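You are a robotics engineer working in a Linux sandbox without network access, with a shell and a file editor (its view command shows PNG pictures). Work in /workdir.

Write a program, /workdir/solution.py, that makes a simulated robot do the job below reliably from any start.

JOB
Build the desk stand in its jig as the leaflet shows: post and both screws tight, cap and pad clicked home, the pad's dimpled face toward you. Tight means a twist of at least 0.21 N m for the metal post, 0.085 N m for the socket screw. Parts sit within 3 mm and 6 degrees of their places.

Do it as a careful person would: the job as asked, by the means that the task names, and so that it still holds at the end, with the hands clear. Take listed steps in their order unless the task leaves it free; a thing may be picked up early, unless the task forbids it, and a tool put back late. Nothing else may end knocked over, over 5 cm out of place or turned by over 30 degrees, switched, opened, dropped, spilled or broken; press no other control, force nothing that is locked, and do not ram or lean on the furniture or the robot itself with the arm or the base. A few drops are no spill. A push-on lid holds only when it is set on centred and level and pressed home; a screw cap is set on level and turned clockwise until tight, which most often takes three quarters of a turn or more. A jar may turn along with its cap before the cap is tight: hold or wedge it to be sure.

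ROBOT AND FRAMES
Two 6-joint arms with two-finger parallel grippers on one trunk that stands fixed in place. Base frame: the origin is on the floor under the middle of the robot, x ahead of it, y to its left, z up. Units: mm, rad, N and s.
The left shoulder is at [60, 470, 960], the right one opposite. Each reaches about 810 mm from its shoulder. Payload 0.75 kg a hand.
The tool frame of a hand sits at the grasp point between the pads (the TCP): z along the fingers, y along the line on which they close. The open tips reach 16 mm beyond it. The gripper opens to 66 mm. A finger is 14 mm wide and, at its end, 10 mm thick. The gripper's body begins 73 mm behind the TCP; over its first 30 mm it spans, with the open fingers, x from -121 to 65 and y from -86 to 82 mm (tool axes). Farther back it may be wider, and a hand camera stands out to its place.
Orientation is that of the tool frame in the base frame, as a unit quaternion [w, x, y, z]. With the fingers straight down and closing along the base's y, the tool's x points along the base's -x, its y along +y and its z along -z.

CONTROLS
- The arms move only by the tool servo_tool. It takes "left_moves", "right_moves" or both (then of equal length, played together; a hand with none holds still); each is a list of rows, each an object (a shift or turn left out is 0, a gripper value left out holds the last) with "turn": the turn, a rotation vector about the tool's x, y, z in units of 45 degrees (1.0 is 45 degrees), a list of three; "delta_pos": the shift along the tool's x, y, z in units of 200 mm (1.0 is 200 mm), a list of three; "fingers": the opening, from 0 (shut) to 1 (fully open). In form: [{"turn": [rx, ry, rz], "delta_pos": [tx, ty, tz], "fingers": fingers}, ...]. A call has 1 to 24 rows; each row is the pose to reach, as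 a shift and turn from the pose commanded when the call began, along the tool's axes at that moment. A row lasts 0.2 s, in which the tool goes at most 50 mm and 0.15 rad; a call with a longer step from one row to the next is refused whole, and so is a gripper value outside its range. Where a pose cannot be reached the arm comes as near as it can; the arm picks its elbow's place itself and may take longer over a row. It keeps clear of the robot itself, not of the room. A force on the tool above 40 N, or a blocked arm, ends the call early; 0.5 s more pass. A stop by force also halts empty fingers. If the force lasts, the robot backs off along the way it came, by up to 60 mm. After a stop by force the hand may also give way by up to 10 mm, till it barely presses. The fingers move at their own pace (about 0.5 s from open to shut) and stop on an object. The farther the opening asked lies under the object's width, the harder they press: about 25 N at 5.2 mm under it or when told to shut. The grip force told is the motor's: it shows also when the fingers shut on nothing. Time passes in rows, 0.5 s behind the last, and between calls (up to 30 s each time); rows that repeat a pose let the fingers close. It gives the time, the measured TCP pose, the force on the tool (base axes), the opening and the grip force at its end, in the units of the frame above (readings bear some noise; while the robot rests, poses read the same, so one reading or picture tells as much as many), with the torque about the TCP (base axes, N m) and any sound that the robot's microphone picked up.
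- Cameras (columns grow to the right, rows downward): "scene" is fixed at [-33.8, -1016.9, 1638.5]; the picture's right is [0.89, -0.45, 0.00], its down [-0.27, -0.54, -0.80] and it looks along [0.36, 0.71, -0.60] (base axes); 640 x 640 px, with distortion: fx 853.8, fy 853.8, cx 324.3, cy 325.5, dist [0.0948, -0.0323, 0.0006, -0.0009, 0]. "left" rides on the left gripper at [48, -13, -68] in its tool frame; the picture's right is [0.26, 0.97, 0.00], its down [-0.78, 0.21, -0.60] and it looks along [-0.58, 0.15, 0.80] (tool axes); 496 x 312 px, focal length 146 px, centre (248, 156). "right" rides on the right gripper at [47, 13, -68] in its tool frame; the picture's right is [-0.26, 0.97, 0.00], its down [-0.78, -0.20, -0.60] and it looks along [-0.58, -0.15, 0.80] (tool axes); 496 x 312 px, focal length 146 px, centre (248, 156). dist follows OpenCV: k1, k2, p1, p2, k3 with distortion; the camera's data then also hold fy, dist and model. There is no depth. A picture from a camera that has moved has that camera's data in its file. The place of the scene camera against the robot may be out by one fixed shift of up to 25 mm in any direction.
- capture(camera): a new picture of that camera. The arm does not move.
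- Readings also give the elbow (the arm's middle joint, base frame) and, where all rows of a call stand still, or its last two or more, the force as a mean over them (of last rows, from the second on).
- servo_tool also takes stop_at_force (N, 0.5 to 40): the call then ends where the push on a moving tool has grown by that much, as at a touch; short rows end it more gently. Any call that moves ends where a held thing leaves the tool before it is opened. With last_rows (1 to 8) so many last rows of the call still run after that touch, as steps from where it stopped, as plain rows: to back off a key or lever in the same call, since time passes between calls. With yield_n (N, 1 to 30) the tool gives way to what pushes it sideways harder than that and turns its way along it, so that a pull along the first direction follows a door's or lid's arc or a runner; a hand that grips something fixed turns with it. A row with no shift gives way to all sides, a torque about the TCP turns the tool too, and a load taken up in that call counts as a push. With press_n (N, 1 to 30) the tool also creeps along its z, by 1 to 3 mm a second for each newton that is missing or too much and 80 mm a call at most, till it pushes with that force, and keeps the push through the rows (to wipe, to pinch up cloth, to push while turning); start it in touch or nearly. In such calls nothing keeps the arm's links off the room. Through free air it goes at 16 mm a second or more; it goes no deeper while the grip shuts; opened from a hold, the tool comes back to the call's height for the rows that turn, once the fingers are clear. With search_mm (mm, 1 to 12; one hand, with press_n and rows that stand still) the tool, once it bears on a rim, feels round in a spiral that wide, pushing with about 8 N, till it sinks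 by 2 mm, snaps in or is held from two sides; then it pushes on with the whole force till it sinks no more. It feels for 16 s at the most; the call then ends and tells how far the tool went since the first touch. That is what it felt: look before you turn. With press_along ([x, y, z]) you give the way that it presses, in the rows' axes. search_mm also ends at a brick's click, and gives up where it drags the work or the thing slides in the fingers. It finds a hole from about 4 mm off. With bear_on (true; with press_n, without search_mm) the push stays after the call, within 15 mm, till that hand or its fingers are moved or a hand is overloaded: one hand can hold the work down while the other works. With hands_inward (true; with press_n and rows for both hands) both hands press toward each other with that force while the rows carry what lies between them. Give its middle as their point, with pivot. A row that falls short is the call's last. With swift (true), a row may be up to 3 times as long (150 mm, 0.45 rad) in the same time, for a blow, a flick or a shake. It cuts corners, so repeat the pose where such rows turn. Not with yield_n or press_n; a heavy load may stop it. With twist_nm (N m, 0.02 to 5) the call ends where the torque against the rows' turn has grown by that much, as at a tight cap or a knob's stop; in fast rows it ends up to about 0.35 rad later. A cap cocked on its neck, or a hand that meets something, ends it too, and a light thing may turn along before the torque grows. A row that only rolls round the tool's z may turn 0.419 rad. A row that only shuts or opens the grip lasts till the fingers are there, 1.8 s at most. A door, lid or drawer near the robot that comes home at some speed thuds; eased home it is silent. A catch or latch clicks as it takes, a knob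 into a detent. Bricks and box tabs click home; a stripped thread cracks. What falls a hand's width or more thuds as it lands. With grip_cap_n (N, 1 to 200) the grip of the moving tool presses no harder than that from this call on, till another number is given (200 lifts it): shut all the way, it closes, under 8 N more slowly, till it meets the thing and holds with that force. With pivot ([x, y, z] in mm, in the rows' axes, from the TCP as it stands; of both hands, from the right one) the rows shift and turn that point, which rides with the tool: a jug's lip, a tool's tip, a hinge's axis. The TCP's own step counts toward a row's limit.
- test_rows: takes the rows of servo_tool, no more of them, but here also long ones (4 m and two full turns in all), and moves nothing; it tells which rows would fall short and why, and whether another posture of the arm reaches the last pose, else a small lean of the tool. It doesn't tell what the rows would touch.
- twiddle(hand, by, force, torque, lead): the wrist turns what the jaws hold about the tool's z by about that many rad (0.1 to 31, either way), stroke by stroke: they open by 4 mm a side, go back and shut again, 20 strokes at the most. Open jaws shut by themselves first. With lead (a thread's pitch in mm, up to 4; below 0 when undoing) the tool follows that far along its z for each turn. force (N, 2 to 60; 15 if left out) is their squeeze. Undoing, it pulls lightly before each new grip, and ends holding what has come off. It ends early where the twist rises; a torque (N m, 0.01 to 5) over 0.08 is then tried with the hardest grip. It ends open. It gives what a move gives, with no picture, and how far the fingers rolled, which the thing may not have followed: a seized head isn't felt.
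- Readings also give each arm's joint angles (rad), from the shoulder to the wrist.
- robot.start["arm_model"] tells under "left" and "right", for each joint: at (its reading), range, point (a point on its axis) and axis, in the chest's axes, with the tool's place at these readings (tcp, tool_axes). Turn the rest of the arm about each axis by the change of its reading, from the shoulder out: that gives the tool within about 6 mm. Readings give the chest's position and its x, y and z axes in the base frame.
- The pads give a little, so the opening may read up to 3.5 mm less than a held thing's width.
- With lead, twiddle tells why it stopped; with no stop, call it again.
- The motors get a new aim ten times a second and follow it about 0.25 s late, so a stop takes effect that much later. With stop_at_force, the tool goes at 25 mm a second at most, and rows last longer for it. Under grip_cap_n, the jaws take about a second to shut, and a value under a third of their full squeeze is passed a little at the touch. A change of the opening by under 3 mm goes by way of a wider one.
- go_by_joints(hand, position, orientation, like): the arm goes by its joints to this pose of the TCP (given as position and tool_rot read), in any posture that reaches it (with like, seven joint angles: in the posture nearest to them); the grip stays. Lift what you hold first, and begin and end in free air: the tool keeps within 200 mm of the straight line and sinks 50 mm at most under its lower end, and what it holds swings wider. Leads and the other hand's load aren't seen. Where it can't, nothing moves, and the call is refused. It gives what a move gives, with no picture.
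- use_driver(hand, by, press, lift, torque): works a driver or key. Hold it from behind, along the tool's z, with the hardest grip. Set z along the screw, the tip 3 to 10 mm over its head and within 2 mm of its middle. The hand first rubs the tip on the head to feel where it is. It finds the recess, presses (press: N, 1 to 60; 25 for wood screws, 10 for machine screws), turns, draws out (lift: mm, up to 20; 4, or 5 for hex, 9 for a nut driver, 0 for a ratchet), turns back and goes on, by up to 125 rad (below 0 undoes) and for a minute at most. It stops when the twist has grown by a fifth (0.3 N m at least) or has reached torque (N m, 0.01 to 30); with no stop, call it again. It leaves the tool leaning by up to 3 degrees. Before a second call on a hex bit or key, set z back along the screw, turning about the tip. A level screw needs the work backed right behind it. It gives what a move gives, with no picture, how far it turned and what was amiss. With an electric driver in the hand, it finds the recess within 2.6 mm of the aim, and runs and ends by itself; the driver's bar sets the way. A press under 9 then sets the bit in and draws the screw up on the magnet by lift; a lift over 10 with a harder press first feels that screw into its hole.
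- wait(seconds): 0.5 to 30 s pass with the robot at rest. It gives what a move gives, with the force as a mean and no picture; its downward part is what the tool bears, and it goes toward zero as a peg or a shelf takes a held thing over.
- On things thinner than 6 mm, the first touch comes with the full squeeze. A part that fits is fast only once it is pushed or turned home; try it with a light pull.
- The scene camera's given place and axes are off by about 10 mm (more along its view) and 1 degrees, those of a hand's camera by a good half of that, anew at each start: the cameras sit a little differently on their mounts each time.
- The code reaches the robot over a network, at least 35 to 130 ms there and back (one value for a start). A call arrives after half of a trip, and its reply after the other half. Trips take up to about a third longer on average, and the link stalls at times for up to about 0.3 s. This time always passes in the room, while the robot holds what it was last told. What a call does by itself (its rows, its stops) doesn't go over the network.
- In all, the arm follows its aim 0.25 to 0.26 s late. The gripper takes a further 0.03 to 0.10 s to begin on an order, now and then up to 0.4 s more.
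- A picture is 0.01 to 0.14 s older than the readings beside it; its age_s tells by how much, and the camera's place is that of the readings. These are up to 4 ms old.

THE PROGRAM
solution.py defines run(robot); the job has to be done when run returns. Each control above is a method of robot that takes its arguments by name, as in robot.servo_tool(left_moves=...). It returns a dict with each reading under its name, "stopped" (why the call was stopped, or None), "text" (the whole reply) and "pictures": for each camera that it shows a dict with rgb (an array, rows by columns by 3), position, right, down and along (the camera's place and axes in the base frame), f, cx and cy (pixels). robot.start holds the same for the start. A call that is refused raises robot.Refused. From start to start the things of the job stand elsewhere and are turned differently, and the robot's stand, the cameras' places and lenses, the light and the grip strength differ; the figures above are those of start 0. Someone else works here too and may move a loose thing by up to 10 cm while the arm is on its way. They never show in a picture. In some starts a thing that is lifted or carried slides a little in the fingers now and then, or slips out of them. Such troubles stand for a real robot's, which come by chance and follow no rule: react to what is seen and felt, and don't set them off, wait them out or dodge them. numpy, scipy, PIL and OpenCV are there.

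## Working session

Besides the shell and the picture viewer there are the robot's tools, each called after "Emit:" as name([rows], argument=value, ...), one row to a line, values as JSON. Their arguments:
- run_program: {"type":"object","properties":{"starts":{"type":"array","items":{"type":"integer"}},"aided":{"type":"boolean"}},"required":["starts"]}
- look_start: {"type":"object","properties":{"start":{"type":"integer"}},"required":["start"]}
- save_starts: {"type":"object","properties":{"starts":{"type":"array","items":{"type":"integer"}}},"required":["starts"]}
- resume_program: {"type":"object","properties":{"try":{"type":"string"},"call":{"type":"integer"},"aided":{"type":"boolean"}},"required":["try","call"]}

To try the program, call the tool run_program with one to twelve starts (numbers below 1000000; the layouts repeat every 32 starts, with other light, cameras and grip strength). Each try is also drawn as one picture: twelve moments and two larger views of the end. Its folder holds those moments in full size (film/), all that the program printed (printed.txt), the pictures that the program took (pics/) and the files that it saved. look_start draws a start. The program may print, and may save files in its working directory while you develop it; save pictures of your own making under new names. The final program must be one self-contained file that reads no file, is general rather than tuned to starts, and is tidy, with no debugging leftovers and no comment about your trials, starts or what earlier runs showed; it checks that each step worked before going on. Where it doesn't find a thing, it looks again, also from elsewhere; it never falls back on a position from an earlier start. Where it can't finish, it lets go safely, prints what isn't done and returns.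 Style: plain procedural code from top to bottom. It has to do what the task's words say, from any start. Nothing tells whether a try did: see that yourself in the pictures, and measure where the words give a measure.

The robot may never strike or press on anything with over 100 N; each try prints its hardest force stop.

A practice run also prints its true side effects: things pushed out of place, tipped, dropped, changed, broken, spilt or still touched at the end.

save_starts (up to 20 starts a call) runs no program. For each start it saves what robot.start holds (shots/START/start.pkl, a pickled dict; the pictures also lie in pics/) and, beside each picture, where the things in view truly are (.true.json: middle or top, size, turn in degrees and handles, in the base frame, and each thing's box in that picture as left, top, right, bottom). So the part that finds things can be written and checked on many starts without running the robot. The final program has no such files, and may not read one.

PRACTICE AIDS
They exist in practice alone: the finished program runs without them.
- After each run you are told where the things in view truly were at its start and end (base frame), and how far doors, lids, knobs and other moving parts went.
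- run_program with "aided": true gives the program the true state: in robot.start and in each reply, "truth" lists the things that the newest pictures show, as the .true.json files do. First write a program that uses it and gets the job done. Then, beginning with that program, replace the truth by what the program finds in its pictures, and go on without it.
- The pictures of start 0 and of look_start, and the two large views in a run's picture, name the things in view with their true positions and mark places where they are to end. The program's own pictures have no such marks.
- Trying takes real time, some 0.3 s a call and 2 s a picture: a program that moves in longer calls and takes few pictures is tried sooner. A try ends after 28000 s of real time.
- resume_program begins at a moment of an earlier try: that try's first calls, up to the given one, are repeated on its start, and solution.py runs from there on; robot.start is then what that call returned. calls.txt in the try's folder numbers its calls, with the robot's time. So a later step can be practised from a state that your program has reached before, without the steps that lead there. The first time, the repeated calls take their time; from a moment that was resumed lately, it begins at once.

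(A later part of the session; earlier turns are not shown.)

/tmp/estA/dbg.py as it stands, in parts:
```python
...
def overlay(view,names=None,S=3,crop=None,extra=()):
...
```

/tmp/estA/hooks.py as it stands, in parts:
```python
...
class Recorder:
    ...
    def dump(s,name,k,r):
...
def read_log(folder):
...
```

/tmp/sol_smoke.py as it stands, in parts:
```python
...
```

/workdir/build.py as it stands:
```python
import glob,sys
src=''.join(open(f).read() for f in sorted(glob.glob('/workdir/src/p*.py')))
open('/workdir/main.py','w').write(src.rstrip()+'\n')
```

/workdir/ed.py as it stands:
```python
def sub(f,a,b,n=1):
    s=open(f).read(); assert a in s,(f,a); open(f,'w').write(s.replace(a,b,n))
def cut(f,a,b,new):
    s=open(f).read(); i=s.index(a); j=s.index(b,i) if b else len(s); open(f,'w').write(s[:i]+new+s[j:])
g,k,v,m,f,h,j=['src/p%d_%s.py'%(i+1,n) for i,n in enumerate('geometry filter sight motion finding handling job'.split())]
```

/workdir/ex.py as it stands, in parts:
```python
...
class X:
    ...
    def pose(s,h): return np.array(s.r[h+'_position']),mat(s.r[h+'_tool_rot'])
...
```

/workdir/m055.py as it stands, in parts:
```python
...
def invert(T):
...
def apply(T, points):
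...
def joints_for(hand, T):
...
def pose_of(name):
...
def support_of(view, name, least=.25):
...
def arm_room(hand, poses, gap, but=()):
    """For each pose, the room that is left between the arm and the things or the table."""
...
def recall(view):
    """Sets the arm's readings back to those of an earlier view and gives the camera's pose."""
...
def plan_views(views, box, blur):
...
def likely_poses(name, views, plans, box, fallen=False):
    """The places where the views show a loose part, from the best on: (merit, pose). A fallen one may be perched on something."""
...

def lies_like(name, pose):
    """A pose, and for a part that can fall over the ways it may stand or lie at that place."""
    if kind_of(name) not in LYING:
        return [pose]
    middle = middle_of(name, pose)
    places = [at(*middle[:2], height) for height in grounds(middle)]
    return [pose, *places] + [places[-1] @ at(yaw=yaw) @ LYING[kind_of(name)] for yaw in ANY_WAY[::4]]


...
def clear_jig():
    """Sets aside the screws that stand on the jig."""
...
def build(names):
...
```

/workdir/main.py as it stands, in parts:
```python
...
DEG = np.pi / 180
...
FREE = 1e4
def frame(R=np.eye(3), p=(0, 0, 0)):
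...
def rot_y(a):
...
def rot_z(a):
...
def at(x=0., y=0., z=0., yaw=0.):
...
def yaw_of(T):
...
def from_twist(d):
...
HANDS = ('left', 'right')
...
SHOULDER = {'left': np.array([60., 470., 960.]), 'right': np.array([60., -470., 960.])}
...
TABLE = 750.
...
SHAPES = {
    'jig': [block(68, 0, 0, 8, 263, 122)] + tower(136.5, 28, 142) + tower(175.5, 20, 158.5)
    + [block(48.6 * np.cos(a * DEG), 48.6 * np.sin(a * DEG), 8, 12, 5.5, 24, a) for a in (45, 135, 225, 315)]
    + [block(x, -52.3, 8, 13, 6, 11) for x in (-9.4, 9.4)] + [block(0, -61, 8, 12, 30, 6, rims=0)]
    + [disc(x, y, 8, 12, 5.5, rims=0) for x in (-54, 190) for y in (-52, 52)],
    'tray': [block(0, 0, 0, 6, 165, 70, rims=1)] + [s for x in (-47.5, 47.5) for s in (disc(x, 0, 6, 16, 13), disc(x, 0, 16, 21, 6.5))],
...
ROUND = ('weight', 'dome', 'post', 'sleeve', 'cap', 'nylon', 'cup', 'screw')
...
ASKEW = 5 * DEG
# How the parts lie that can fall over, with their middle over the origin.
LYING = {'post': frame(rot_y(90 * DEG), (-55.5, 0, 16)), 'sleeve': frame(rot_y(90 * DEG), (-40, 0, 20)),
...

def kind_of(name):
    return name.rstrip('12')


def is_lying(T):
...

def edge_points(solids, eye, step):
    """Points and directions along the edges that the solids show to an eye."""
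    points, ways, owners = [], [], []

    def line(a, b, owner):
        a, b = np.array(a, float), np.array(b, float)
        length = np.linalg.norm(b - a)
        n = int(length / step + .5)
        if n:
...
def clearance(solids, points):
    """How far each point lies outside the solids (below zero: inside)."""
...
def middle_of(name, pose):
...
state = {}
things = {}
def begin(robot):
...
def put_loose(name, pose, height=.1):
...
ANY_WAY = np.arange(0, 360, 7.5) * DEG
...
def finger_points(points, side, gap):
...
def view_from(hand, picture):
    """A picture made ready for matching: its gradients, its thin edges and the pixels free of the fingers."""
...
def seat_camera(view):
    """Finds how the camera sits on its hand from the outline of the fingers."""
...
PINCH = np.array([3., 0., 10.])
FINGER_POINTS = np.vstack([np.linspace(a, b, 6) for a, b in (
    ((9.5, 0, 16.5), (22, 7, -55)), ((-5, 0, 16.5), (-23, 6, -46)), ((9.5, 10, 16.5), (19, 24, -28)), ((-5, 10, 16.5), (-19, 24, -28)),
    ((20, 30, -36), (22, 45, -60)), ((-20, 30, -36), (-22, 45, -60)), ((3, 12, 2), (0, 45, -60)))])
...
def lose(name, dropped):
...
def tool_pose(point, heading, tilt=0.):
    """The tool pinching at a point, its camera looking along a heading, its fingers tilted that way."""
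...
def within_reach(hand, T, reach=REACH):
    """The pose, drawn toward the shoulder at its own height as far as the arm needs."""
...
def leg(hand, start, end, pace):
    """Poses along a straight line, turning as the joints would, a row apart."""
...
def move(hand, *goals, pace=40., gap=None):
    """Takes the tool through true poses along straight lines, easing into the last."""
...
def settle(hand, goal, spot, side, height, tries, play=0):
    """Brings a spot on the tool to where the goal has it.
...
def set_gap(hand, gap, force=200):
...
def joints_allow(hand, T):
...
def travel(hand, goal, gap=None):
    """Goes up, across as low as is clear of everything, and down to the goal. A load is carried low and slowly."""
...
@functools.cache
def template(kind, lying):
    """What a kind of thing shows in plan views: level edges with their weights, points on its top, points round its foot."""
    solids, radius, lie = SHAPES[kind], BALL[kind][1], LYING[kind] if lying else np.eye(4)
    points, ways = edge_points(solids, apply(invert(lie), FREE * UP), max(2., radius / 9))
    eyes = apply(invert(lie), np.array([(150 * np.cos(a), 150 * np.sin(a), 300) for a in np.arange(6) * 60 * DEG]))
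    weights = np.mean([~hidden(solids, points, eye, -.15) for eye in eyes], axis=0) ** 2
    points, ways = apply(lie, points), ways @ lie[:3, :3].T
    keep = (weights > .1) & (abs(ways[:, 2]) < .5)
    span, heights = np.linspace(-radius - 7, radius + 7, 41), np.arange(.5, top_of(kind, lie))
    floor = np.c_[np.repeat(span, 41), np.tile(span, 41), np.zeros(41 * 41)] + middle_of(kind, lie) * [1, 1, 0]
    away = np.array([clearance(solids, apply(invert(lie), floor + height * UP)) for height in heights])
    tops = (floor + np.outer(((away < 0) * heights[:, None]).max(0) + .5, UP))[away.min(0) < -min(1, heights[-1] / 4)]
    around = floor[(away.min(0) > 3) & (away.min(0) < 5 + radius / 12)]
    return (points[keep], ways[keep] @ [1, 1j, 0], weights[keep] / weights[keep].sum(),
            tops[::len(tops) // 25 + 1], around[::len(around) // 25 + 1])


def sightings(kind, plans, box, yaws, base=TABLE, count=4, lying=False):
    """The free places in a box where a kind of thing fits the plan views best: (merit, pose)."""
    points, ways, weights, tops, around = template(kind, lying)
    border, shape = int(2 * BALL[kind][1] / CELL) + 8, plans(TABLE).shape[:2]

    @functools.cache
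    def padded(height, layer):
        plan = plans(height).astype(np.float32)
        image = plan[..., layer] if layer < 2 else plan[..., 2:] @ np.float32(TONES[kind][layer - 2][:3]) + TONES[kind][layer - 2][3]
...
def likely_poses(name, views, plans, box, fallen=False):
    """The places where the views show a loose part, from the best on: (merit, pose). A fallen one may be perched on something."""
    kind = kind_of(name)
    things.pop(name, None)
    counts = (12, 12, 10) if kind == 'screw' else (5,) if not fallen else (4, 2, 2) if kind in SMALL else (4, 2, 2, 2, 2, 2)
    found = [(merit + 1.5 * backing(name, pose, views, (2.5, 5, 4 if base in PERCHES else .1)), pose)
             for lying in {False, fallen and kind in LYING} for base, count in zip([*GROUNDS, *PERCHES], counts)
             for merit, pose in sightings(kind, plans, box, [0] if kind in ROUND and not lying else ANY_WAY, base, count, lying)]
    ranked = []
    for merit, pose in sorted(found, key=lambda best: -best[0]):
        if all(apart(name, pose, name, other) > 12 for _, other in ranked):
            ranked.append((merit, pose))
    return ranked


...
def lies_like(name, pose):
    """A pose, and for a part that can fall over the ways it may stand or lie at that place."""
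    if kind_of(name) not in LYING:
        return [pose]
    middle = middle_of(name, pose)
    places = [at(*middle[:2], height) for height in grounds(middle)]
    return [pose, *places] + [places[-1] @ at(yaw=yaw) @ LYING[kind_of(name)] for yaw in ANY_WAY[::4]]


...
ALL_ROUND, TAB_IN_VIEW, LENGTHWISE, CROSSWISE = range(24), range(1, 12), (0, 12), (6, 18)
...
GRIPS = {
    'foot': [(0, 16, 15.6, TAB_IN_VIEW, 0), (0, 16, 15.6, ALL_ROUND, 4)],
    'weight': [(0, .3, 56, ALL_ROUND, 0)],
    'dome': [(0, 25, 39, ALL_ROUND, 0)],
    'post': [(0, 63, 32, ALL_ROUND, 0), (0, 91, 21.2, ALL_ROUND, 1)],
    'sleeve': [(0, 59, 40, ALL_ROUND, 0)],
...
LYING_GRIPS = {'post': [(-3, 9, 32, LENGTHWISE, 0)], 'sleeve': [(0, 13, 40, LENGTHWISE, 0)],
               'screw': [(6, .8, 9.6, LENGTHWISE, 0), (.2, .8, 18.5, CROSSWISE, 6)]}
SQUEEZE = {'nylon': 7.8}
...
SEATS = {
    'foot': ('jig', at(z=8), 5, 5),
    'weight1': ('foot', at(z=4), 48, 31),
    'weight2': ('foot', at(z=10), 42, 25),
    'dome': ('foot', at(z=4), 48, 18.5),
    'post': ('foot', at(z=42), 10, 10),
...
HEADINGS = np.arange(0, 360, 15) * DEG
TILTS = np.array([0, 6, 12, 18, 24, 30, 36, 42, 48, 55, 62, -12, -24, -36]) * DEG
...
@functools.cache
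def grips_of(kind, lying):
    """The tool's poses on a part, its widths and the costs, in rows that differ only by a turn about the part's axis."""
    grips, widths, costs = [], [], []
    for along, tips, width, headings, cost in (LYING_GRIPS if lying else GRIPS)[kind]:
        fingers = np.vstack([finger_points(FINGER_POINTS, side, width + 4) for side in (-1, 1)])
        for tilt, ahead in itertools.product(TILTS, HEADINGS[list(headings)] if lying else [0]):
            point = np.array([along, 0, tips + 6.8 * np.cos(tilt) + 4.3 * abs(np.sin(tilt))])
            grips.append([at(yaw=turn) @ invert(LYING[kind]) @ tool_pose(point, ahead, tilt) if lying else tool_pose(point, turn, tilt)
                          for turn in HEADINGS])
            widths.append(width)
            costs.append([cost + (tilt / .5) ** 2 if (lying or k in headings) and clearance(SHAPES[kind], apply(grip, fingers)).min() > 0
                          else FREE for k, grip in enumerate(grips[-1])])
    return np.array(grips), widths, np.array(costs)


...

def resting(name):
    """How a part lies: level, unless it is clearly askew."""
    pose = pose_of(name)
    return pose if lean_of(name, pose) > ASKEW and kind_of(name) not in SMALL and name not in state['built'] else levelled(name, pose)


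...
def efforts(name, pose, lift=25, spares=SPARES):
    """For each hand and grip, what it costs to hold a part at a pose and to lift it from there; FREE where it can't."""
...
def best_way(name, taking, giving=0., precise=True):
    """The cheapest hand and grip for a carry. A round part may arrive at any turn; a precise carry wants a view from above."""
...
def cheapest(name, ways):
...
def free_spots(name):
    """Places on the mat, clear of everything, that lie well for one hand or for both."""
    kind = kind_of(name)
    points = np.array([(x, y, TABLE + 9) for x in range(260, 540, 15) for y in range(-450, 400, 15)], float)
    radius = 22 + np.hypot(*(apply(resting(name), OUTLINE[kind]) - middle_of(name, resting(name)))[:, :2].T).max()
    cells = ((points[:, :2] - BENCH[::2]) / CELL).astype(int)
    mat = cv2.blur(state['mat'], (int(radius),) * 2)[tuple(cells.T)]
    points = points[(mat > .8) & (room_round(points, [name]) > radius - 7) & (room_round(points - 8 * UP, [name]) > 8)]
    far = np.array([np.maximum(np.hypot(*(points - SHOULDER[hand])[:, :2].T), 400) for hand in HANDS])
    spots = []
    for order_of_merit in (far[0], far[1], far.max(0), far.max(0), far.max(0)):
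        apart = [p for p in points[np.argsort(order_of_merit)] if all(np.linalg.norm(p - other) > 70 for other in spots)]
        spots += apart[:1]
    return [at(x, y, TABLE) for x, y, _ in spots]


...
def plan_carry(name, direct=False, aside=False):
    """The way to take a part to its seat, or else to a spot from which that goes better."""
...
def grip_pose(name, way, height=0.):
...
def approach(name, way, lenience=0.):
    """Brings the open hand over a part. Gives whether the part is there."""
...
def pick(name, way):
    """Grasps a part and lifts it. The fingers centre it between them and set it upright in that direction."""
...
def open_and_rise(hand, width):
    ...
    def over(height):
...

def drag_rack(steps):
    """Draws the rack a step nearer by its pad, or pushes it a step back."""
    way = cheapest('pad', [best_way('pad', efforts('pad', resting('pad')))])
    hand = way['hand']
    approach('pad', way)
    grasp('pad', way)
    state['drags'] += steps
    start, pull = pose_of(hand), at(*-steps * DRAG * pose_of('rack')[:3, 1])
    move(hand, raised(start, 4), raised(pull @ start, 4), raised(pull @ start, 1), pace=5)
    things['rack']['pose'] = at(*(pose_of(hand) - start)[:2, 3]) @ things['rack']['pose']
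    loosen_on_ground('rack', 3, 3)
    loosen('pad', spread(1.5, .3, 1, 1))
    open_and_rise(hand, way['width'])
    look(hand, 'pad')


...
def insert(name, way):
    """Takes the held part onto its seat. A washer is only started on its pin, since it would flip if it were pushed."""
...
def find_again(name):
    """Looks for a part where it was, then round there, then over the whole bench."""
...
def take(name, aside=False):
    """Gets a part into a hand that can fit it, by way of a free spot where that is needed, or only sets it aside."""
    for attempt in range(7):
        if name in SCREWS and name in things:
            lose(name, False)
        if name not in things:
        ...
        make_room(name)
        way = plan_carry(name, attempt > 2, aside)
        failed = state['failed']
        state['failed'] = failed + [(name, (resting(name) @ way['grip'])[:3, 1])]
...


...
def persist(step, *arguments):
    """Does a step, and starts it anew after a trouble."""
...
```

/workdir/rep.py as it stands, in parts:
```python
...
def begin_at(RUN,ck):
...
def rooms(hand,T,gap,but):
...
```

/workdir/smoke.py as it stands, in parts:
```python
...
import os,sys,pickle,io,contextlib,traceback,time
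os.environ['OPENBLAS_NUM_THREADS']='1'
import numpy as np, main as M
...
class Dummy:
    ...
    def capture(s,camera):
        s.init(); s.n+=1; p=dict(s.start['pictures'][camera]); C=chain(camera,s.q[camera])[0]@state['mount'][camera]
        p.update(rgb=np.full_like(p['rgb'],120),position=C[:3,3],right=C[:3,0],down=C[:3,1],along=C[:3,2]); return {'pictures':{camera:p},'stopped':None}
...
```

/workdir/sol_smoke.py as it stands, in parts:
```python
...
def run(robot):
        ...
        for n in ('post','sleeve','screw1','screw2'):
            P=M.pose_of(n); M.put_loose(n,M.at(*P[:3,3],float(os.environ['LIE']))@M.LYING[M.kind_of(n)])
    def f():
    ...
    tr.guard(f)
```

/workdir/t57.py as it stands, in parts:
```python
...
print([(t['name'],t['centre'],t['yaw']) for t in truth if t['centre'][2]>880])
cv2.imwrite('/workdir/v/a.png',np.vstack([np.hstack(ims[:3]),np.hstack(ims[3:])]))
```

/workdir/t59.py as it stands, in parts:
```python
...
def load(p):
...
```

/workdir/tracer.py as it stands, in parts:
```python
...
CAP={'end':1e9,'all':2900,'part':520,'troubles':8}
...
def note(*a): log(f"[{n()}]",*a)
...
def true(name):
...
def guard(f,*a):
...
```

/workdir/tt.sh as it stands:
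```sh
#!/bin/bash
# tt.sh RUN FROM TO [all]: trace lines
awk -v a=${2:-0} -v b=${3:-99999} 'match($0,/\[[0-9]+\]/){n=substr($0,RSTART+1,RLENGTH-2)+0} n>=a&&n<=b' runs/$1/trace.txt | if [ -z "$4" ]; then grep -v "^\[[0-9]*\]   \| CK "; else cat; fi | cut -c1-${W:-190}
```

```bash
cd /workdir; python stops.py 055_start106 | cut -c1-400; ./tt.sh 055_start100 66 110 all | cut -c1-200 | tail -12; cat > t60.py <<'EOF'
import hooks,sys,numpy as np
L=hooks.read_log('/workdir/runs/'+sys.argv[1]); a,b=int(sys.argv[2]),int(sys.argv[3]); last=None
for n,name,k,r in L:
    if r.get('truth'):
        s=[(t['centre'],t['tilt']) for t in r['truth'] if t['name'].startswith('socket')]
        if s!=last and s: print(n,name,k.get('camera'),s); last=s
    if a<=n<=b and 'left_position' in r: print('   ',n,name,r['left_position'],r['right_position'],r.get('heard'),r['stopped'])
EOF
python t60.py 055_start101 55 62
```

```text
055_start106 75 servo_tool right 22 | stopped in row 18 (right hand): the force on the tool passed its limit at 40 N (the readings are from after the stop); the commanded pose is now the measured one | time: 192.3 left_position: [274.6, 465.3, 1056.3] left_tool_rot: [-0.001, 0.003, 1.0, -0.022] left_force: [1.9, 0.7, 1.3] left_moment: [-0.04, 0.14, 0.01] left_finger_gap: 66.1 left_gripper_force: 0
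   from [448.4, -252.1, 832.5] [ 0.17  0.56  0.    1.8   1.01  1.07 -2.25] to [449.9, -196.8, 891.5] [ 0.36  0.97  0.    0.85  0.72  1.98 -2.26] F [-4.0, -1.3, -1.7] gap 17.5
[71] approach screw1 True 0.64 est[347  -8 758] err(-3.5 1.1 0.0) tilt 0
[73]   look r screw1:0.54
[79]   settle 2 (0.1 -0.2 -0.4) trim (-0.5 -0.4 0.7) stretch 547
[80] grasp screw1 right gap 8.7 F 22.8
[82]   look r screw1:0.53 in(2.2 -0.0 27.5) lean(-0.6 -1.1) 
[82] pick screw1   gap 8.7 est[348  -7 784] err(-2.9 1.4 -0.3) tilt 0
[85]   look r screw1:0.42 in(2.1 -0.1 27.4) lean(-0.9 -0.0) 
[92]   settle 2 (0.5 -0.5 -0.1) trim (-3.3 -0.1 -1.1) stretch 224
s6:3.8 s4:3.4 s3:1.9 [101] glide 
[104]   look r screw1:-0.13
[104] set_down screw1   est[ 274 -450  750] err(2.3 -20.9 4.0) tilt 78
[104] CK clear_jig 216 425
0 start None [([607.0, 134.0, 759.0], 0)]
    55 servo_tool [269.5, 469.7, 1051.9] [500.7, -241.9, 807.9] None None
    57 servo_tool [269.5, 469.7, 1052.0] [270.0, -465.2, 1051.0] None None
58 servo_tool None [([634.0, 113.0, 754.0], 78)]
    58 servo_tool [593.4, 146.2, 788.0] [269.4, -465.3, 1050.6] None None
59 capture left [([634.0, 113.0, 754.0], 78), ([499.0, -246.0, 759.0], 0)]
    60 servo_tool [577.8, 134.6, 834.0] [268.9, -465.5, 1050.4] None None
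    61 servo_tool [578.0, 134.3, 819.9] [268.9, -465.5, 1050.4] None None
62 capture left [([634.0, 113.0, 754.0], 78)]
64 capture left [([634.0, 113.0, 754.0], 78), ([499.0, -246.0, 759.0], 0)]
66 capture left [([634.0, 113.0, 754.0], 78)]
77 capture left [([634.0, 113.0, 754.0], 78), ([499.0, -246.0, 759.0], 0)]
79 capture left [([634.0, 113.0, 754.0], 78)]
```

```bash
cd /workdir; cat > t61.py <<'EOF'
from rep import *
R=begin_at('055_start106','survey'); R.log=[l for l in R.log if l[0]<=75]
g=M.move
def mv(hand,*goals,**k):
    if R.n>=74:
        P=[pose_of(hand)]
        for G in goals: P+=leg(hand,P[-1],G,k.get('pace',40))
        for T in P: print(T[:3,3].round(), round(np.arccos(-T[2,2])/DEG), (joints_for(hand,T)).round(2), round(arm_room(hand,[T],66,['screw2'])[0],1), rooms(hand,T,20,['screw2']))
    return g(hand,*goals,**k)
M.move=mv
try: M.clear_jig()
except (RuntimeError,hooks.Diverged) as e: print(e)
T=pose_of('right'); print(T[:3,3].round(), state['joints']['right'].round(2),rooms('right',T,18,[]), pose_of('jig')[:3,3].round())
print('tower in tool', apply(invert(T)@pose_of('jig'),np.array([(x,y,z) for x,z in((122.5,147),(150.5,147),(165.5,164),(185.5,164)) for y in (-17,17)])).round())
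EOF
python t61.py
```

```text
[ 454. -251.  838.] 48 [ 0.17  0.54  1.82  1.03  1.03 -2.2 ] 12.3 [('jig', 9.9, [-5, 10, 16])]
[ 454. -251.  875.] 48 [ 0.17  0.46  1.81  0.99  1.09 -2.1 ] 12.4 []
[ 454. -251.  913.] 48 [ 0.17  0.39  1.78  0.95  1.14 -2.01] 12.4 []
[ 454. -251.  951.] 48 [ 0.17  0.32  1.73  0.91  1.21 -1.91] 22.1 []
[ 454. -251.  951.] 48 [ 0.17  0.32  1.73  0.91  1.21 -1.91] 22.1 []
[ 453. -243.  951.] 49 [ 0.19  0.38  1.65  0.9   1.31 -1.96] 18.8 []
[ 453. -235.  951.] 50 [ 0.2   0.44  1.56  0.88  1.4  -2.01] 18.6 []
[ 453. -227.  951.] 51 [ 0.22  0.51  1.46  0.86  1.5  -2.04] 18.5 []
[ 453. -220.  951.] 52 [ 0.24  0.58  1.36  0.84  1.6  -2.07] 18.3 []
[ 452. -212.  950.] 53 [ 0.27  0.65  1.24  0.82  1.7  -2.09] 18.2 []
[ 452. -204.  950.] 54 [ 0.3   0.72  1.11  0.8   1.81 -2.11] 18.2 []
[ 452. -197.  950.] 54 [ 0.33  0.8   0.97  0.79  1.92 -2.12] 18.2 []
[ 451. -189.  950.] 55 [ 0.36  0.9   0.8   0.78  2.03 -2.11] 18.2 []
[ 451. -189.  950.] 55 [ 0.36  0.9   0.8   0.78  2.03 -2.11] 18.2 []
[ 451. -189.  918.] 55 [ 0.36  0.92  0.85  0.76  1.98 -2.18] -4.5 [('jig', 4.4, [9, 20, 16])]
[ 451. -189.  885.] 55 [ 0.36  0.96  0.88  0.74  1.92 -2.23] -8.7 [('jig', 0.4, [-5, 10, 16])]
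[ 451. -189.  853.] 55 [ 0.36  1.01  0.9   0.72  1.88 -2.27] -8.8 [('jig', 0.3, [-5, 10, 16])]
[ 451. -189.  821.] 55 [ 0.36  1.07  0.89  0.71  1.84 -2.31] -8.8 [('jig', 0.3, [-5, 10, 16])]
an arm was stopped
[ 453. -189.  898.] [ 0.36  0.97  0.85  0.72  1.98 -2.26] [('jig', 2.1, [-5, 9, 17])] [415. -41. 750.]
tower in tool [[-34.   5.  49.]
 [-17. -12.  25.]
 [-26.  30.  38.]
 [ -9.  13.  14.]
 [-36.  42.  22.]
 [-19.  26.  -2.]
 [-30.  60.  14.]
 [-13.  43. -10.]]
```

```bash
cd /workdir; grep -H "Trouble" runs/04[0-9]_*/printed.txt runs/054_*/printed.txt | sed 's/.*Trouble: //' | sort | uniq -c | sort -rn | head -30; ls -d runs/04[0-9]_* runs/054_* | cut -c6-8 | uniq -c | tr '\n' ' '; grep -n "LYING" src/*.py | cut -c1-170
```

```text
     21 an arm was stopped
     15 the fingers missed the screw1
     10 no grip reaches the holder
      5 the weight1 did not go home
      5 the nylon2 is not to be seen
      5 the nylon1 slipped out
      4 no grip reaches the sleeve
      3 the weight1 slipped out
      3 the right arm fell short
      3 the foot slipped out
      3 the fingers missed the screw2
      3 the fingers missed the nylon1
      2 the weight2 slipped out
      2 the weight2 is not to be seen
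      2 the screw2 is not to be seen
      2 the nylon1 is not to be seen
      2 the nylon1 is not on its seat
      2 the fingers missed the holder
      2 the dome slipped out
      2 the arm slipped out
      2 the arm did not go home
      2 no grip reaches the nylon2
      1 the screw1 is not to be seen
      1 the screw1 is not on its seat
      1 the post slipped out
      1 the post could not be taken
      1 the pad did not go home
      1 the nylon2 slipped out
      1 the left arm fell short
      1 the fingers missed the sleeve
     10 040       1 041      10 042      10 043      10 044      10 045       1 046       1 047       1 048       1 049      10 054 src/p1_geometry.py:195:LYING = {'post': frame(rot_y(90 * DEG), (-55.5, 0, 16)), 'sleeve': frame(rot_y(90 * DEG), (-40, 0, 20)),
src/p1_geometry.py:313:    if not is_lying(pose) or kind_of(name) not in LYING:
src/p1_geometry.py:315:    lie = LYING[kind_of(name)]
src/p5_finding.py:97:    solids, radius, lie = SHAPES[kind], BALL[kind][1], LYING[kind] if lying else np.eye(4)
src/p5_finding.py:142:        pose = at(box[0] + i * CELL, box[2] + j * CELL, base, best_yaw[i, j]) @ (LYING[kind] if lying else np.eye(4))
src/p5_finding.py:230:             for lying in {False, fallen and kind in LYING} for base, count in zip([*GROUNDS, *PERCHES], counts)
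src/p5_finding.py:290:    if kind_of(name) not in LYING:
src/p5_finding.py:294:    return [pose, *places] + [places[-1] @ at(yaw=yaw) @ LYING[kind_of(name)] for yaw in ANY_WAY[::4]]
src/p6_handling.py:20:LYING_GRIPS = {'post': [(-3, 9, 32, LENGTHWISE, 0)], 'sleeve': [(0, 13, 40, LENGTHWISE, 0)],
src/p6_handling.py:70:    for along, tips, width, headings, cost in (LYING_GRIPS if lying else GRIPS)[kind]:
src/p6_handling.py:74:            grips.append([at(yaw=turn) @ invert(LYING[kind]) @ tool_pose(point, ahead, tilt) if lying else tool_pose(point, turn, tilt)
src/p6_handling.py:83:    return grips_of(kind_of(name), kind_of(name) in LYING and is_lying(pose_of(name)))
src/p6_handling.py:169:        ways += [relay(name, taking, spot @ at(yaw=yaw) @ LYING[kind_of(name)],
src/p6_handling.py:178:    if kind in LYING and is_lying(pose_of(name)):
```

```bash
cd /workdir; cat > e52.py <<'EOF'
from ed import *
cut(g,"# How the parts lie that can fall over","def kind_of",'''# How the parts lie that can fall over, with their middle over the origin and their top toward x.
LYING = {'post': [frame(rot_y(90 * DEG), (-55.5, 0, 16))], 'sleeve': [frame(rot_y(90 * DEG), (-40, 0, 20))],
         'screw': [frame(rot_y(78 * DEG), (-8.8, 0, 2.5))],
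         'arm': [frame(rot_y(90 * DEG) @ rot_z(side * 90 * DEG), (-16, -side * 44.5, 12)) for side in (-1, 1)]}
POSTURES = {kind: [np.eye(4), *LYING.get(kind, ())] for kind in SHAPES}


''')
sub(g,"def edge_points(",'''def posture_of(name, pose):
    """0 for a part that stands, else the number of the way in which it lies."""
    lies = LYING.get(kind_of(name))
    return 1 + int(np.argmax([lie[2, :3] @ pose[2, :3] for lie in lies])) if lies and is_lying(pose) else 0


def edge_points(''')
sub(g,"""    if not is_lying(pose) or kind_of(name) not in LYING:
        return at(*pose[:3, 3], yaw_of(pose))
    lie = LYING[kind_of(name)]
    level = at(yaw=np.arctan2(pose[1, 2], pose[0, 2])) @ lie
""","""    if not posture_of(name, pose):
        return at(*pose[:3, 3], yaw_of(pose))
    level = at(yaw=np.arctan2(pose[1, 2], pose[0, 2])) @ POSTURES[kind_of(name)][posture_of(name, pose)]
""")
sub(f,"def template(kind, lying):","def template(kind, posture):")
sub(f,"LYING[kind] if lying else np.eye(4)\n","POSTURES[kind][posture]\n")
sub(f,"count=4, lying=False):","count=4, posture=0):")
sub(f,"template(kind, lying)","template(kind, posture)")
sub(f,"@ (LYING[kind] if lying else np.eye(4))","@ POSTURES[kind][posture]")
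sub(f,"for lying in {False, fallen and kind in LYING} for","for posture in range(len(POSTURES[kind]) if fallen else 1) for")
sub(f,"[0] if kind in ROUND and not lying else ANY_WAY, base, count, lying)","[0] if kind in ROUND and not posture else ANY_WAY, base, count, posture)")
sub(f,'''"""A pose, and for a part that can fall over the ways it may stand or lie at that place."""
    if kind_of(name) not in LYING:''','''"""A pose, and for a round part that can fall over the ways it may stand or lie at that place."""
    if kind_of(name) not in LYING or kind_of(name) not in ROUND:''')
sub(f,"@ LYING[kind_of(name)] for yaw","@ LYING[kind_of(name)][0] for yaw")
sub(h,"""LYING_GRIPS = {'post'""","""# The same for a part that lies; the fingers only stand beside the arm, to push it over.
LYING_GRIPS = {'post'""")
sub(h,"(.2, .8, 18.5, CROSSWISE, 6)]}","(.2, .8, 18.5, CROSSWISE, 6)], 'arm': [(17, 16.5, 0, range(0, 24, 3), 0)]}")
cut(h,"def grips_of(","def resting(",'''def grips_of(kind, posture):
    """The tool's poses on a part, its widths and the costs, in rows that differ only by a turn about the part's axis."""
    grips, widths, costs = [], [], []
    for along, tips, width, headings, cost in (LYING_GRIPS if posture else GRIPS)[kind]:
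        fingers = np.vstack([finger_points(FINGER_POINTS, side, width + 4) for side in (-1, 1)])
        turns = headings if not posture else ALL_ROUND if kind in ROUND else [0]
        for tilt, ahead in itertools.product(TILTS, HEADINGS[list(headings)] if posture else [0]):
            point = np.array([along, 0, tips + 6.8 * np.cos(tilt) + 4.3 * abs(np.sin(tilt))])
            grips.append([at(yaw=turn) @ invert(POSTURES[kind][posture]) @ tool_pose(point, ahead, tilt) if posture
                          else tool_pose(point, turn, tilt) for turn in HEADINGS])
            widths.append(width)
            costs.append([cost + (tilt / .5) ** 2 if k in turns and clearance(SHAPES[kind], apply(grip, fingers)).min() > 0 else FREE
                          for k, grip in enumerate(grips[-1])])
    return np.array(grips), widths, np.array(costs)


def grips_on(name):
    return grips_of(kind_of(name), posture_of(name, pose_of(name)))


''')
sub(h,"@ at(yaw=yaw) @ LYING[kind_of(name)],","@ at(yaw=yaw) @ LYING[kind_of(name)][0],")
sub(h,"    if kind in LYING and is_lying(pose_of(name)):","    if posture_of(name, pose_of(name)):")
sub(h,"far = np.array([np.maximum(np.hypot(*(points - SHOULDER[hand])[:, :2].T), 400) for hand in HANDS])","far = np.array([abs(np.hypot(*(points - SHOULDER[hand])[:, :2].T) - 400) for hand in HANDS])")
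sub(h,"def drag_rack(",'''def topple(name):
    """Pushes a part that lies on its side back onto its underside, with the shut fingers."""
    way = cheapest(name, [best_way(name, efforts(name, resting(name)))])
    hand = way['hand']
    if approach(name, way):
        set_gap(hand, 0)
        move(hand, grip_pose(name, way, 3), pace=12)
        settle(hand, grip_pose(name, way), PINCH, 2.5, 1.1, 4)
        move(hand, within_reach(hand, at(*-26 * resting(name)[:3, 2]) @ pose_of(hand)), pace=6)
        open_and_rise(hand, 0)
    lose(name, False)


def drag_rack(''')
sub(j,"""        way = plan_carry(name, attempt > 2, aside)
""","""        if name == 'arm' and is_lying(pose_of(name)):
            topple(name)
            continue
        way = plan_carry(name, attempt > 2, aside)
""")
EOF
python e52.py; python build.py; sed -i 's/M.LYING\[M.kind_of(n)\]/M.LYING[M.kind_of(n)][0]/' sol_smoke.py; grep -n "LYING\[" *.py | grep -v "^m0\|^main\|^e[0-9]" | cut -c1-120
cat > sol_arm.py <<'EOF'
import sys,os; os.environ['OPENBLAS_NUM_THREADS']='1'; sys.path.insert(0,'/workdir')
import main as M, hooks, numpy as np
import tracer as tr
from main import *
def drop(name,s):
    way=M.cheapest(name,[M.best_way(name,M.efforts(name,M.resting(name)))]); h=way['hand']
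    if not M.approach(name,way): M.lose(name,False); M.find_again(name); return drop(name,s)
    M.pick(name,way); inv=invert(things[name]['pose']); best=None
    for spot in M.free_spots(name):
        for yaw in HEADINGS:
            for roll in (s*62*DEG,):
                P=spot@at(z=62,yaw=yaw)@from_twist(np.r_[0,0,0,roll,0,0])@at(-44); T=P@inv
                if joints_allow(h,T):
                    c=min(arm_room(h,[T],40,[name])[0],8)-abs(joints_for(h,T)-state['joints'][h]).sum()
                    if best is None or c>best[0]: best=(c,T)
    tr.note('DROP',best[0]); M.travel(h,best[1]); M.set_gap(h,50) if 0 else None
    M.lose(name,True); M.set_gap(h,50); M.open_and_rise(h,40); M.find_again(name); print('dropped',posture_of(name,pose_of(name)),tr.true(name))
    M.take(name,aside=True); print('taken',tr.true(name))
def run(robot):
    def f():
        R=hooks.Recorder(robot); M.begin(R)
        for hand in HANDS: M.seat_camera(M.view_from(hand,robot.start['pictures'][hand]))
        if 'start' in os.getcwd(): M.persist(M.survey); S=int(os.getcwd().split('start')[-1])
        else:
            import pickle,glob; s,t=pickle.load(open(glob.glob('/tmp/sv_0*_start12.pkl')[0],'rb')); state.update(s); things.update(t); state['reply']['time']=0
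            P=pose_of('arm'); M.put_loose('arm',at(*middle_of('arm',P)[:2],TABLE,1)@LYING['arm'][1]); print(posture_of('arm',pose_of('arm'))); M.topple('arm'); M.put_loose('arm',P); S=0
        tr.CAP['end']=700
        try: drop('arm',1-2*(S%2))
        except RuntimeError as e: print('FAIL',e)
    tr.guard(f)
EOF
cp sol_arm.py solution.py; ST=12 timeout 100 python smoke.py 5000 1500 2>&1 | tail -8
```

```text
sol_smoke.py:10:            P=M.pose_of(n); M.put_loose(n,M.at(*P[:3,3],float(os.environ['LIE']))@M.LYING[M.kind_of(n)][
[0] 2
[53] dropped 0 
[84] taken 
 12 s
```

Emit:
run_program(starts=[104,105,107,110], aided=true)

```text
start 104: the program crashed; ended at 164 s after 76 calls; force stops 0; side effects: ds link is still touched; picture: runs/056_start104/film.png
truly, at the start (base frame, mm): foot plate middle [357.0, 172.0, 776.0], turned -85.0 degrees; steel weight middle [470.0, 276.0, 769.0], turned -87.0 degrees; steel weight middle [476.0, 182.0, 769.0], turned -87.0 degrees; base dome middle [353.0, 291.0, 766.0], turned 170.0 degrees; grip sleeve middle [671.0, 318.0, 790.0], turned 124.0 degrees; arm collar middle [334.0, -277.0, 765.0], turned -149.0 degrees; swivel arm middle [665.0, -375.0, 766.0], turned -56.0 degrees; pad holder middle [504.0, -161.0, 766.0], turned 11.0 degrees; nylon washer middle [520.0, 105.0, 767.0], turned -90.0 degrees; brass cup washer middle [520.0, 19.0, 769.0], turned -90.0 degrees; nylon washer middle [520.0, 62.0, 767.0], turned -90.0 degrees; brass cup washer middle [520.0, -24.0, 769.0], turned -90.0 degrees; metal post middle [606.0, 186.0, 805.0], turned -72.0 degrees; post cap middle [364.0, -372.0, 757.0], turned 55.0 degrees; sample charging pad middle [538.0, -367.0, 820.0], turned -91.0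 degrees; socket screw middle [327.0, -5.0, 767.0], turned -138.0 degrees
truly, at the end (base frame, mm): foot plate middle [357.0, 172.0, 776.0], turned -85.0 degrees; steel weight middle [470.0, 276.0, 769.0], turned -87.0 degrees; steel weight middle [476.0, 182.0, 769.0], turned -87.0 degrees; base dome middle [353.0, 291.0, 766.0], turned 170.0 degrees; grip sleeve middle [671.0, 318.0, 790.0], turned 124.0 degrees; arm collar middle [334.0, -277.0, 765.0], turned -149.0 degrees; swivel arm middle [664.0, -376.0, 791.0], turned -56.0 degrees; pad holder middle [504.0, -161.0, 766.0], turned 11.0 degrees; nylon washer middle [520.0, 105.0, 767.0], turned -90.0 degrees; brass cup washer middle [520.0, 19.0, 769.0], turned -90.0 degrees; nylon washer middle [520.0, 62.0, 767.0], turned -90.0 degrees; brass cup washer middle [520.0, -24.0, 769.0], turned -90.0 degrees; metal post middle [606.0, 186.0, 805.0], turned -72.0 degrees; post cap middle [364.0, -372.0, 757.0], turned 55.0 degrees; sample charging pad middle [538.0, -367.0, 820.0], turned -91.0 degrees; socket screw middle [327.0, -5.0, 767.0], turned -138.0 degrees
Traceback (most recent call last):
  File "solution.py", line 30, in run
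    tr.guard(f)
    ~~~~~~~~^^^
  File "/workdir/tracer.py", line 149, in guard
    try: f(*a)
         ~^^^^
  File "solution.py", line 28, in f
    try: drop('arm',1-2*(S%2))
         ~~~~^^^^^^^^^^^^^^^^^
  File "solution.py", line 16, in drop
    tr.note('DROP',best[0]); M.travel(h,best[1]); M.set_gap(h,50) if 0 else None
                   ~~~~^^^
TypeError: 'NoneType' object is not subscriptable

start 105: the program crashed; ended at 161 s after 75 calls; force stops 0; side effects: ds link is still touched; picture: runs/056_start105/film.png
truly, at the start (base frame, mm): foot plate middle [364.0, 118.0, 776.0], turned 141.0 degrees; steel weight middle [502.0, 241.0, 769.0], turned -78.0 degrees; steel weight middle [522.0, 149.0, 769.0], turned -78.0 degrees; base dome middle [375.0, 268.0, 766.0], turned -155.0 degrees; grip sleeve middle [647.0, 176.0, 790.0], turned -55.0 degrees; arm collar middle [362.0, -392.0, 765.0], turned -29.0 degrees; swivel arm middle [701.0, -393.0, 766.0], turned -36.0 degrees; pad holder middle [351.0, -502.0, 766.0], turned -59.0 degrees; nylon washer middle [520.0, 55.0, 767.0], turned -90.0 degrees; brass cup washer middle [520.0, -31.0, 769.0], turned -90.0 degrees; nylon washer middle [520.0, 12.0, 767.0], turned -90.0 degrees; brass cup washer middle [520.0, -74.0, 769.0], turned -90.0 degrees; metal post middle [451.0, -50.0, 805.0], turned -148.0 degrees; post cap middle [537.0, -246.0, 757.0], turned -39.0 degrees; sample charging pad middle [524.0, -402.0, 820.0], turned -93.0 degrees; socket screw middle [468.0, -229.0, 759.0], turned -129.0 degrees
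truly, at the end (base frame, mm): foot plate middle [364.0, 118.0, 776.0], turned 141.0 degrees; steel weight middle [502.0, 241.0, 769.0], turned -78.0 degrees; steel weight middle [522.0, 149.0, 769.0], turned -78.0 degrees; base dome middle [375.0, 268.0, 766.0], turned -155.0 degrees; grip sleeve middle [647.0, 176.0, 790.0], turned -55.0 degrees; arm collar middle [362.0, -392.0, 765.0], turned -29.0 degrees; swivel arm middle [699.0, -393.0, 790.0], turned -36.0 degrees; pad holder middle [351.0, -502.0, 766.0], turned -59.0 degrees; nylon washer middle [520.0, 55.0, 767.0], turned -90.0 degrees; brass cup washer middle [520.0, -31.0, 769.0], turned -90.0 degrees; nylon washer middle [520.0, 12.0, 767.0], turned -90.0 degrees; brass cup washer middle [520.0, -74.0, 769.0], turned -90.0 degrees; metal post middle [451.0, -50.0, 805.0], turned -148.0 degrees; sample charging pad middle [524.0, -402.0, 820.0], turned -93.0 degrees; tool board middle [491.0, -400.0, 775.0], turned -93.0 degrees; bottom shell middle [535.0, -609.0, 771.0], turned 0.0 degrees
Traceback (most recent call last):
  File "solution.py", line 30, in run
    tr.guard(f)
    ~~~~~~~~^^^
  File "/workdir/tracer.py", line 149, in guard
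    try: f(*a)
         ~^^^^
  File "solution.py", line 28, in f
    try: drop('arm',1-2*(S%2))
         ~~~~^^^^^^^^^^^^^^^^^
  File "solution.py", line 16, in drop
    tr.note('DROP',best[0]); M.travel(h,best[1]); M.set_gap(h,50) if 0 else None
                   ~~~~^^^
TypeError: 'NoneType' object is not subscriptable

start 107: the program ran to its end; ended at 285 s after 126 calls; force stops 0; side effects: none; picture: runs/056_start107/film.png
truly, at the start (base frame, mm): foot plate middle [414.0, 86.0, 776.0], turned -79.0 degrees; steel weight middle [584.0, 234.0, 769.0], turned -91.0 degrees; steel weight middle [582.0, 139.0, 769.0], turned -91.0 degrees; base dome middle [384.0, 263.0, 766.0], turned -55.0 degrees; grip sleeve middle [501.0, 237.0, 790.0], turned -37.0 degrees; arm collar middle [359.0, -339.0, 765.0], turned 124.0 degrees; swivel arm middle [459.0, -369.0, 766.0], turned -88.0 degrees; pad holder middle [536.0, -269.0, 766.0], turned 27.0 degrees; nylon washer middle [531.0, 25.0, 767.0], turned -81.0 degrees; brass cup washer middle [544.0, -60.0, 769.0], turned -81.0 degrees; nylon washer middle [538.0, -18.0, 767.0], turned -81.0 degrees; brass cup washer middle [551.0, -103.0, 769.0], turned -81.0 degrees; metal post middle [664.0, 143.0, 805.0], turned -6.0 degrees; post cap middle [452.0, -471.0, 757.0], turned -126.0 degrees; sample charging pad middle [638.0, -430.0, 820.0], turned -92.0 degrees; socket screw middle [619.0, -153.0, 759.0], turned 72.0 degrees
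truly, at the end (base frame, mm): foot plate middle [414.0, 86.0, 776.0], turned -79.0 degrees; steel weight middle [584.0, 234.0, 769.0], turned -91.0 degrees; steel weight middle [582.0, 139.0, 769.0], turned -91.0 degrees; base dome middle [384.0, 263.0, 766.0], turned -55.0 degrees; grip sleeve middle [501.0, 237.0, 790.0], turned -37.0 degrees; arm collar middle [359.0, -339.0, 765.0], turned 124.0 degrees; swivel arm middle [469.0, -345.0, 766.0], turned 0.0 degrees; pad holder middle [536.0, -269.0, 766.0], turned 27.0 degrees; nylon washer middle [531.0, 25.0, 767.0], turned -81.0 degrees; brass cup washer middle [544.0, -60.0, 769.0], turned -81.0 degrees; nylon washer middle [538.0, -18.0, 767.0], turned -81.0 degrees; brass cup washer middle [551.0, -103.0, 769.0], turned -81.0 degrees; metal post middle [664.0, 143.0, 805.0], turned -6.0 degrees; post cap middle [452.0, -471.0, 757.0], turned -126.0 degrees; sample charging pad middle [638.0, -430.0, 820.0], turned -92.0 degrees; socket screw middle [336.0, -201.0, 759.0], turned 43.0 degrees
[99] dropped 0 est[ 533 -370  750] err(0.4 0.3 0.0) tilt 0 yaw 163/163
[126] taken est[ 426 -345  750] err(1.7 -0.1 -0.0) tilt 0 yaw -0/0

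start 110: the program crashed; ended at 179 s after 81 calls; force stops 0; side effects: ds link is still touched; picture: runs/056_start110/film.png
truly, at the start (base frame, mm): foot plate middle [399.0, 103.0, 776.0], turned -70.0 degrees; steel weight middle [530.0, 259.0, 769.0], turned -81.0 degrees; steel weight middle [545.0, 165.0, 769.0], turned -81.0 degrees; base dome middle [388.0, 231.0, 766.0], turned -88.0 degrees; grip sleeve middle [685.0, 111.0, 790.0], turned -142.0 degrees; arm collar middle [389.0, -361.0, 765.0], turned -146.0 degrees; swivel arm middle [474.0, -337.0, 766.0], turned -92.0 degrees; pad holder middle [535.0, -246.0, 766.0], turned 71.0 degrees; nylon washer middle [553.0, 44.0, 767.0], turned -97.0 degrees; brass cup washer middle [543.0, -41.0, 769.0], turned -97.0 degrees; nylon washer middle [548.0, 1.0, 767.0], turned -97.0 degrees; brass cup washer middle [537.0, -84.0, 769.0], turned -97.0 degrees; metal post middle [365.0, 312.0, 805.0], turned -91.0 degrees; post cap middle [395.0, -471.0, 757.0], turned 13.0 degrees; sample charging pad middle [600.0, -395.0, 820.0], turned -90.0 degrees; socket screw middle [424.0, -101.0, 767.0], turned 130.0 degrees
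truly, at the end (base frame, mm): foot plate middle [399.0, 103.0, 776.0], turned -70.0 degrees; steel weight middle [530.0, 259.0, 769.0], turned -81.0 degrees; steel weight middle [545.0, 165.0, 769.0], turned -81.0 degrees; base dome middle [388.0, 231.0, 766.0], turned -88.0 degrees; grip sleeve middle [685.0, 111.0, 790.0], turned -142.0 degrees; arm collar middle [389.0, -361.0, 765.0], turned -146.0 degrees; swivel arm middle [475.0, -337.0, 793.0], turned -92.0 degrees; pad holder middle [535.0, -246.0, 766.0], turned 71.0 degrees; nylon washer middle [553.0, 44.0, 767.0], turned -97.0 degrees; nylon washer middle [548.0, 1.0, 767.0], turned -97.0 degrees; metal post middle [365.0, 312.0, 805.0], turned -91.0 degrees; post cap middle [395.0, -471.0, 757.0], turned 13.0 degrees; sample charging pad middle [600.0, -395.0, 820.0], turned -90.0 degrees; socket screw middle [424.0, -101.0, 767.0], turned 130.0 degrees; socket screw middle [618.0, 27.0, 759.0], turned 97.0 degrees; hex key middle [538.0, -378.0, 770.0], turned -90.0 degrees
Traceback (most recent call last):
  File "solution.py", line 30, in run
    tr.guard(f)
    ~~~~~~~~^^^
  File "/workdir/tracer.py", line 149, in guard
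    try: f(*a)
         ~^^^^
  File "solution.py", line 28, in f
    try: drop('arm',1-2*(S%2))
         ~~~~^^^^^^^^^^^^^^^^^
  File "solution.py", line 16, in drop
    tr.note('DROP',best[0]); M.travel(h,best[1]); M.set_gap(h,50) if 0 else None
                   ~~~~^^^
TypeError: 'NoneType' object is not subscriptable
```

```bash
cd /workdir; grep -n "Trouble\|seen_close arm\|CK" runs/054_start95/trace.txt | tail -22 | cut -c1-150 | head -9; cat > t62.py <<'EOF'
from rep import *
R=begin_at('054_start95','nylon1'); state['missed']=[]
def lp(name,views,plans,box,fallen=False):
    pickle.dump((name,views,box,{k:x for k,x in state.items() if k!='robot'},dict(things),R.truth),open('/tmp/s95.pkl','wb')); raise Halt
M.likely_poses=lp
try: M.build([x for x in SEATS if x not in state['built']])
except Halt: print('ok',R.n)
EOF
CODE=m054 python t62.py; cat > t63.py <<'EOF'
from rep import *
tr.n=lambda:0
name,views,box,s,t,truth=pickle.load(open('/tmp/s95.pkl','rb')); state.update(s); things.update(t)
print(box,[(x['centre'],x['yaw'],x['tilt']) for x in truth if x['name'].startswith('swivel')])
import time; t0=time.time()
r=M.likely_poses(name,views,M.plan_views(views,box,1.8),box,True); print(time.time()-t0)
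for m,P in r[:4]: print(round(m,2),middle_of(name,P).round(),posture_of(name,P),round(yaw_of(P)/DEG))
M.put_loose(name,r[0][1]); way=M.cheapest(name,[M.best_way(name,M.efforts(name,M.resting(name)))]); print(way['hand'],way['cost'],M.grip_pose(name,way).round(2))
v=min(views,key=lambda v:np.linalg.norm(recall(v)[:3,3]-r[0][1][:3,3])); recall(v); print(M.support_of(v,name))
cv2.imwrite('/workdir/v/a.png',dbg.overlay(v,names=[name],S=2)[...,::-1])
EOF
python t63.py
```

```text
293:[628] CK cap 819 1062
306:[648] CK nylon1_hover 854 1106
322:[681] CK nylon1 882 1144
334:[696] !! Trouble: the arm slipped out
338:[704] seen_close arm False [ 418. -232.  750.] 2 2  
346:[720] seen_close arm False [ 416. -248.  754.] 12 11  
349:[725] seen_close arm False [ 396. -236.  750.] 14 12  
352:[731] seen_close arm False [ 398. -264.  762.] 12 10  
378:[785] seen_close arm False [ 306. -504.  754.] 18 18  
[696] Trouble: the arm slipped out
ok 715
(np.float64(280.065011998493), np.float64(560.065011998493), np.float64(-414.11154327243946), np.float64(-134.11154327243946)) [([371.0, -244.0, 762.0], -29.0, 90)]
7.906600475311279
1.06 [ 370. -240.  762.] 2 -30
1.02 [ 384. -226.  762.] 1 -30
0.96 [ 356. -232.  762.] 2 -30
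0.74 [ 356. -210.  762.] 2 150
right 5.278806811351586 [[  -0.79    0.5    -0.35  367.46]
 [   0.46    0.87    0.2  -258.24]
 [   0.41    0.     -0.91  782.38]
 [   0.      0.      0.      1.  ]]
0.3971363651916
```

View /workdir/v/a.png

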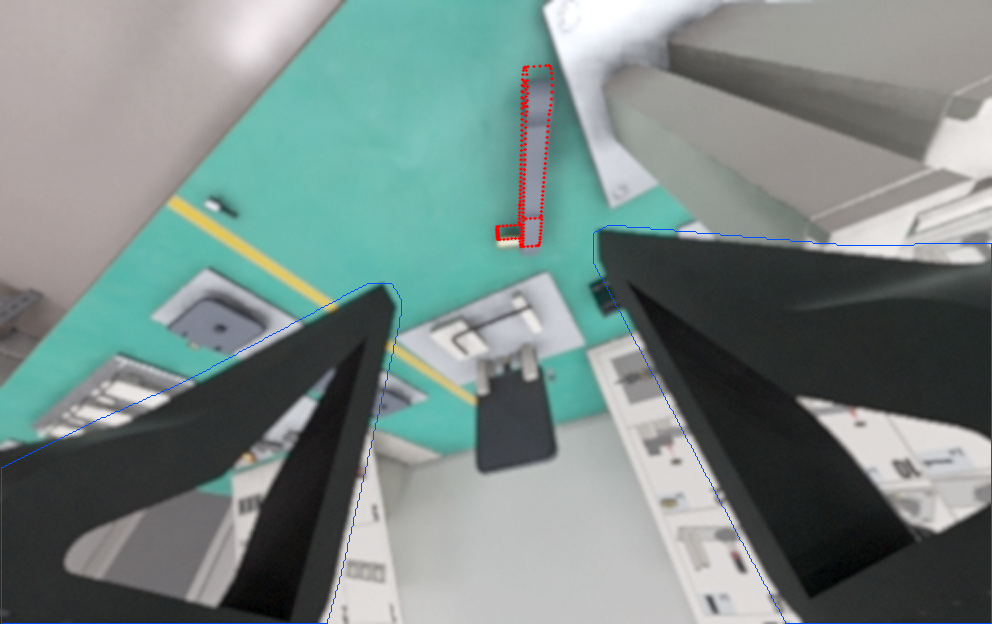

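```bash
cd /workdir; cat > e53.py <<'EOF'
from ed import *
cut(f,"def lies_like(","    middle = middle_of(name, pose)",'''def lies_like(name, pose):
    """A pose, and for a part that can fall over the other ways in which it may stand or lie at that place."""
    if name == 'arm' and is_lying(pose):
        bar = at(44.5, 0, 6.65)
        return [pose @ bar @ frame(np.diag([x, y, x * y])) @ invert(bar) for x in (1, -1) for y in (1, -1)]
    if name == 'arm' or kind_of(name) not in LYING:
        return [pose]
''')
EOF
python e53.py; python build.py; for d in runs/045_* runs/054_*; do echo "$(basename $d): $(grep -v '^$' $d/printed.txt | sed 's/Trouble: //; s/the //g' | cut -c1-44 | head -6 | tr '\n' ';')"; done
```

```text
045_start0: 
045_start10: [230] weight2 slipped out;[334] weight2 is not to be seen;[438] weight2 is not to be seen;enough time 444 2;
045_start11: 
045_start14: [93] fingers missed screw1;[925] an arm was stopped;[928] an arm was stopped;[1010] cup1 is not on its seat;[1135] cup1 is not to be seen;enough time 1177 10;
045_start3: [775] nylon1 is not on its seat;[805] nylon1 slipped out;[935] nylon1 is not to be seen;enough time 954 8;
045_start30: [1231] DRAGGED 1 est[ 571 -393  759] err(6.1;[1252] DRAGGED 1 est[ 539 -395  759] err(6.1;[1702] DRAGGED -1 est[ 577 -393  758] err(8.;
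045_start4: 
045_start6: 
045_start7: 
045_start9: 
054_start16: 
054_start17: [1493] screw2 is not to be seen;[1616] screw2 is not to be seen;enough time 1643 15;
054_start19: [95] an arm was stopped;[172] left arm fell short;enough time 221 0;
054_start20: 
054_start23: 
054_start26: 
054_start46: [554] an arm was stopped;[584] fingers missed sleeve;[599] an arm was stopped;[610] right arm fell short;[619] right arm fell short;[628] right arm fell short;
054_start53: [151] weight1 slipped out;[1052] fingers missed screw1;[1073] fingers missed screw1;[1094] fingers missed screw1;[1115] fingers missed screw1;[1136] fingers missed screw1;
054_start74: [76] an arm was stopped;[93] an arm was stopped;[110] an arm was stopped;[127] an arm was stopped;[144] an arm was stopped;[161] an arm was stopped;
054_start95: [696] arm slipped out;[807] arm is not to be seen;enough time 904 9;
```

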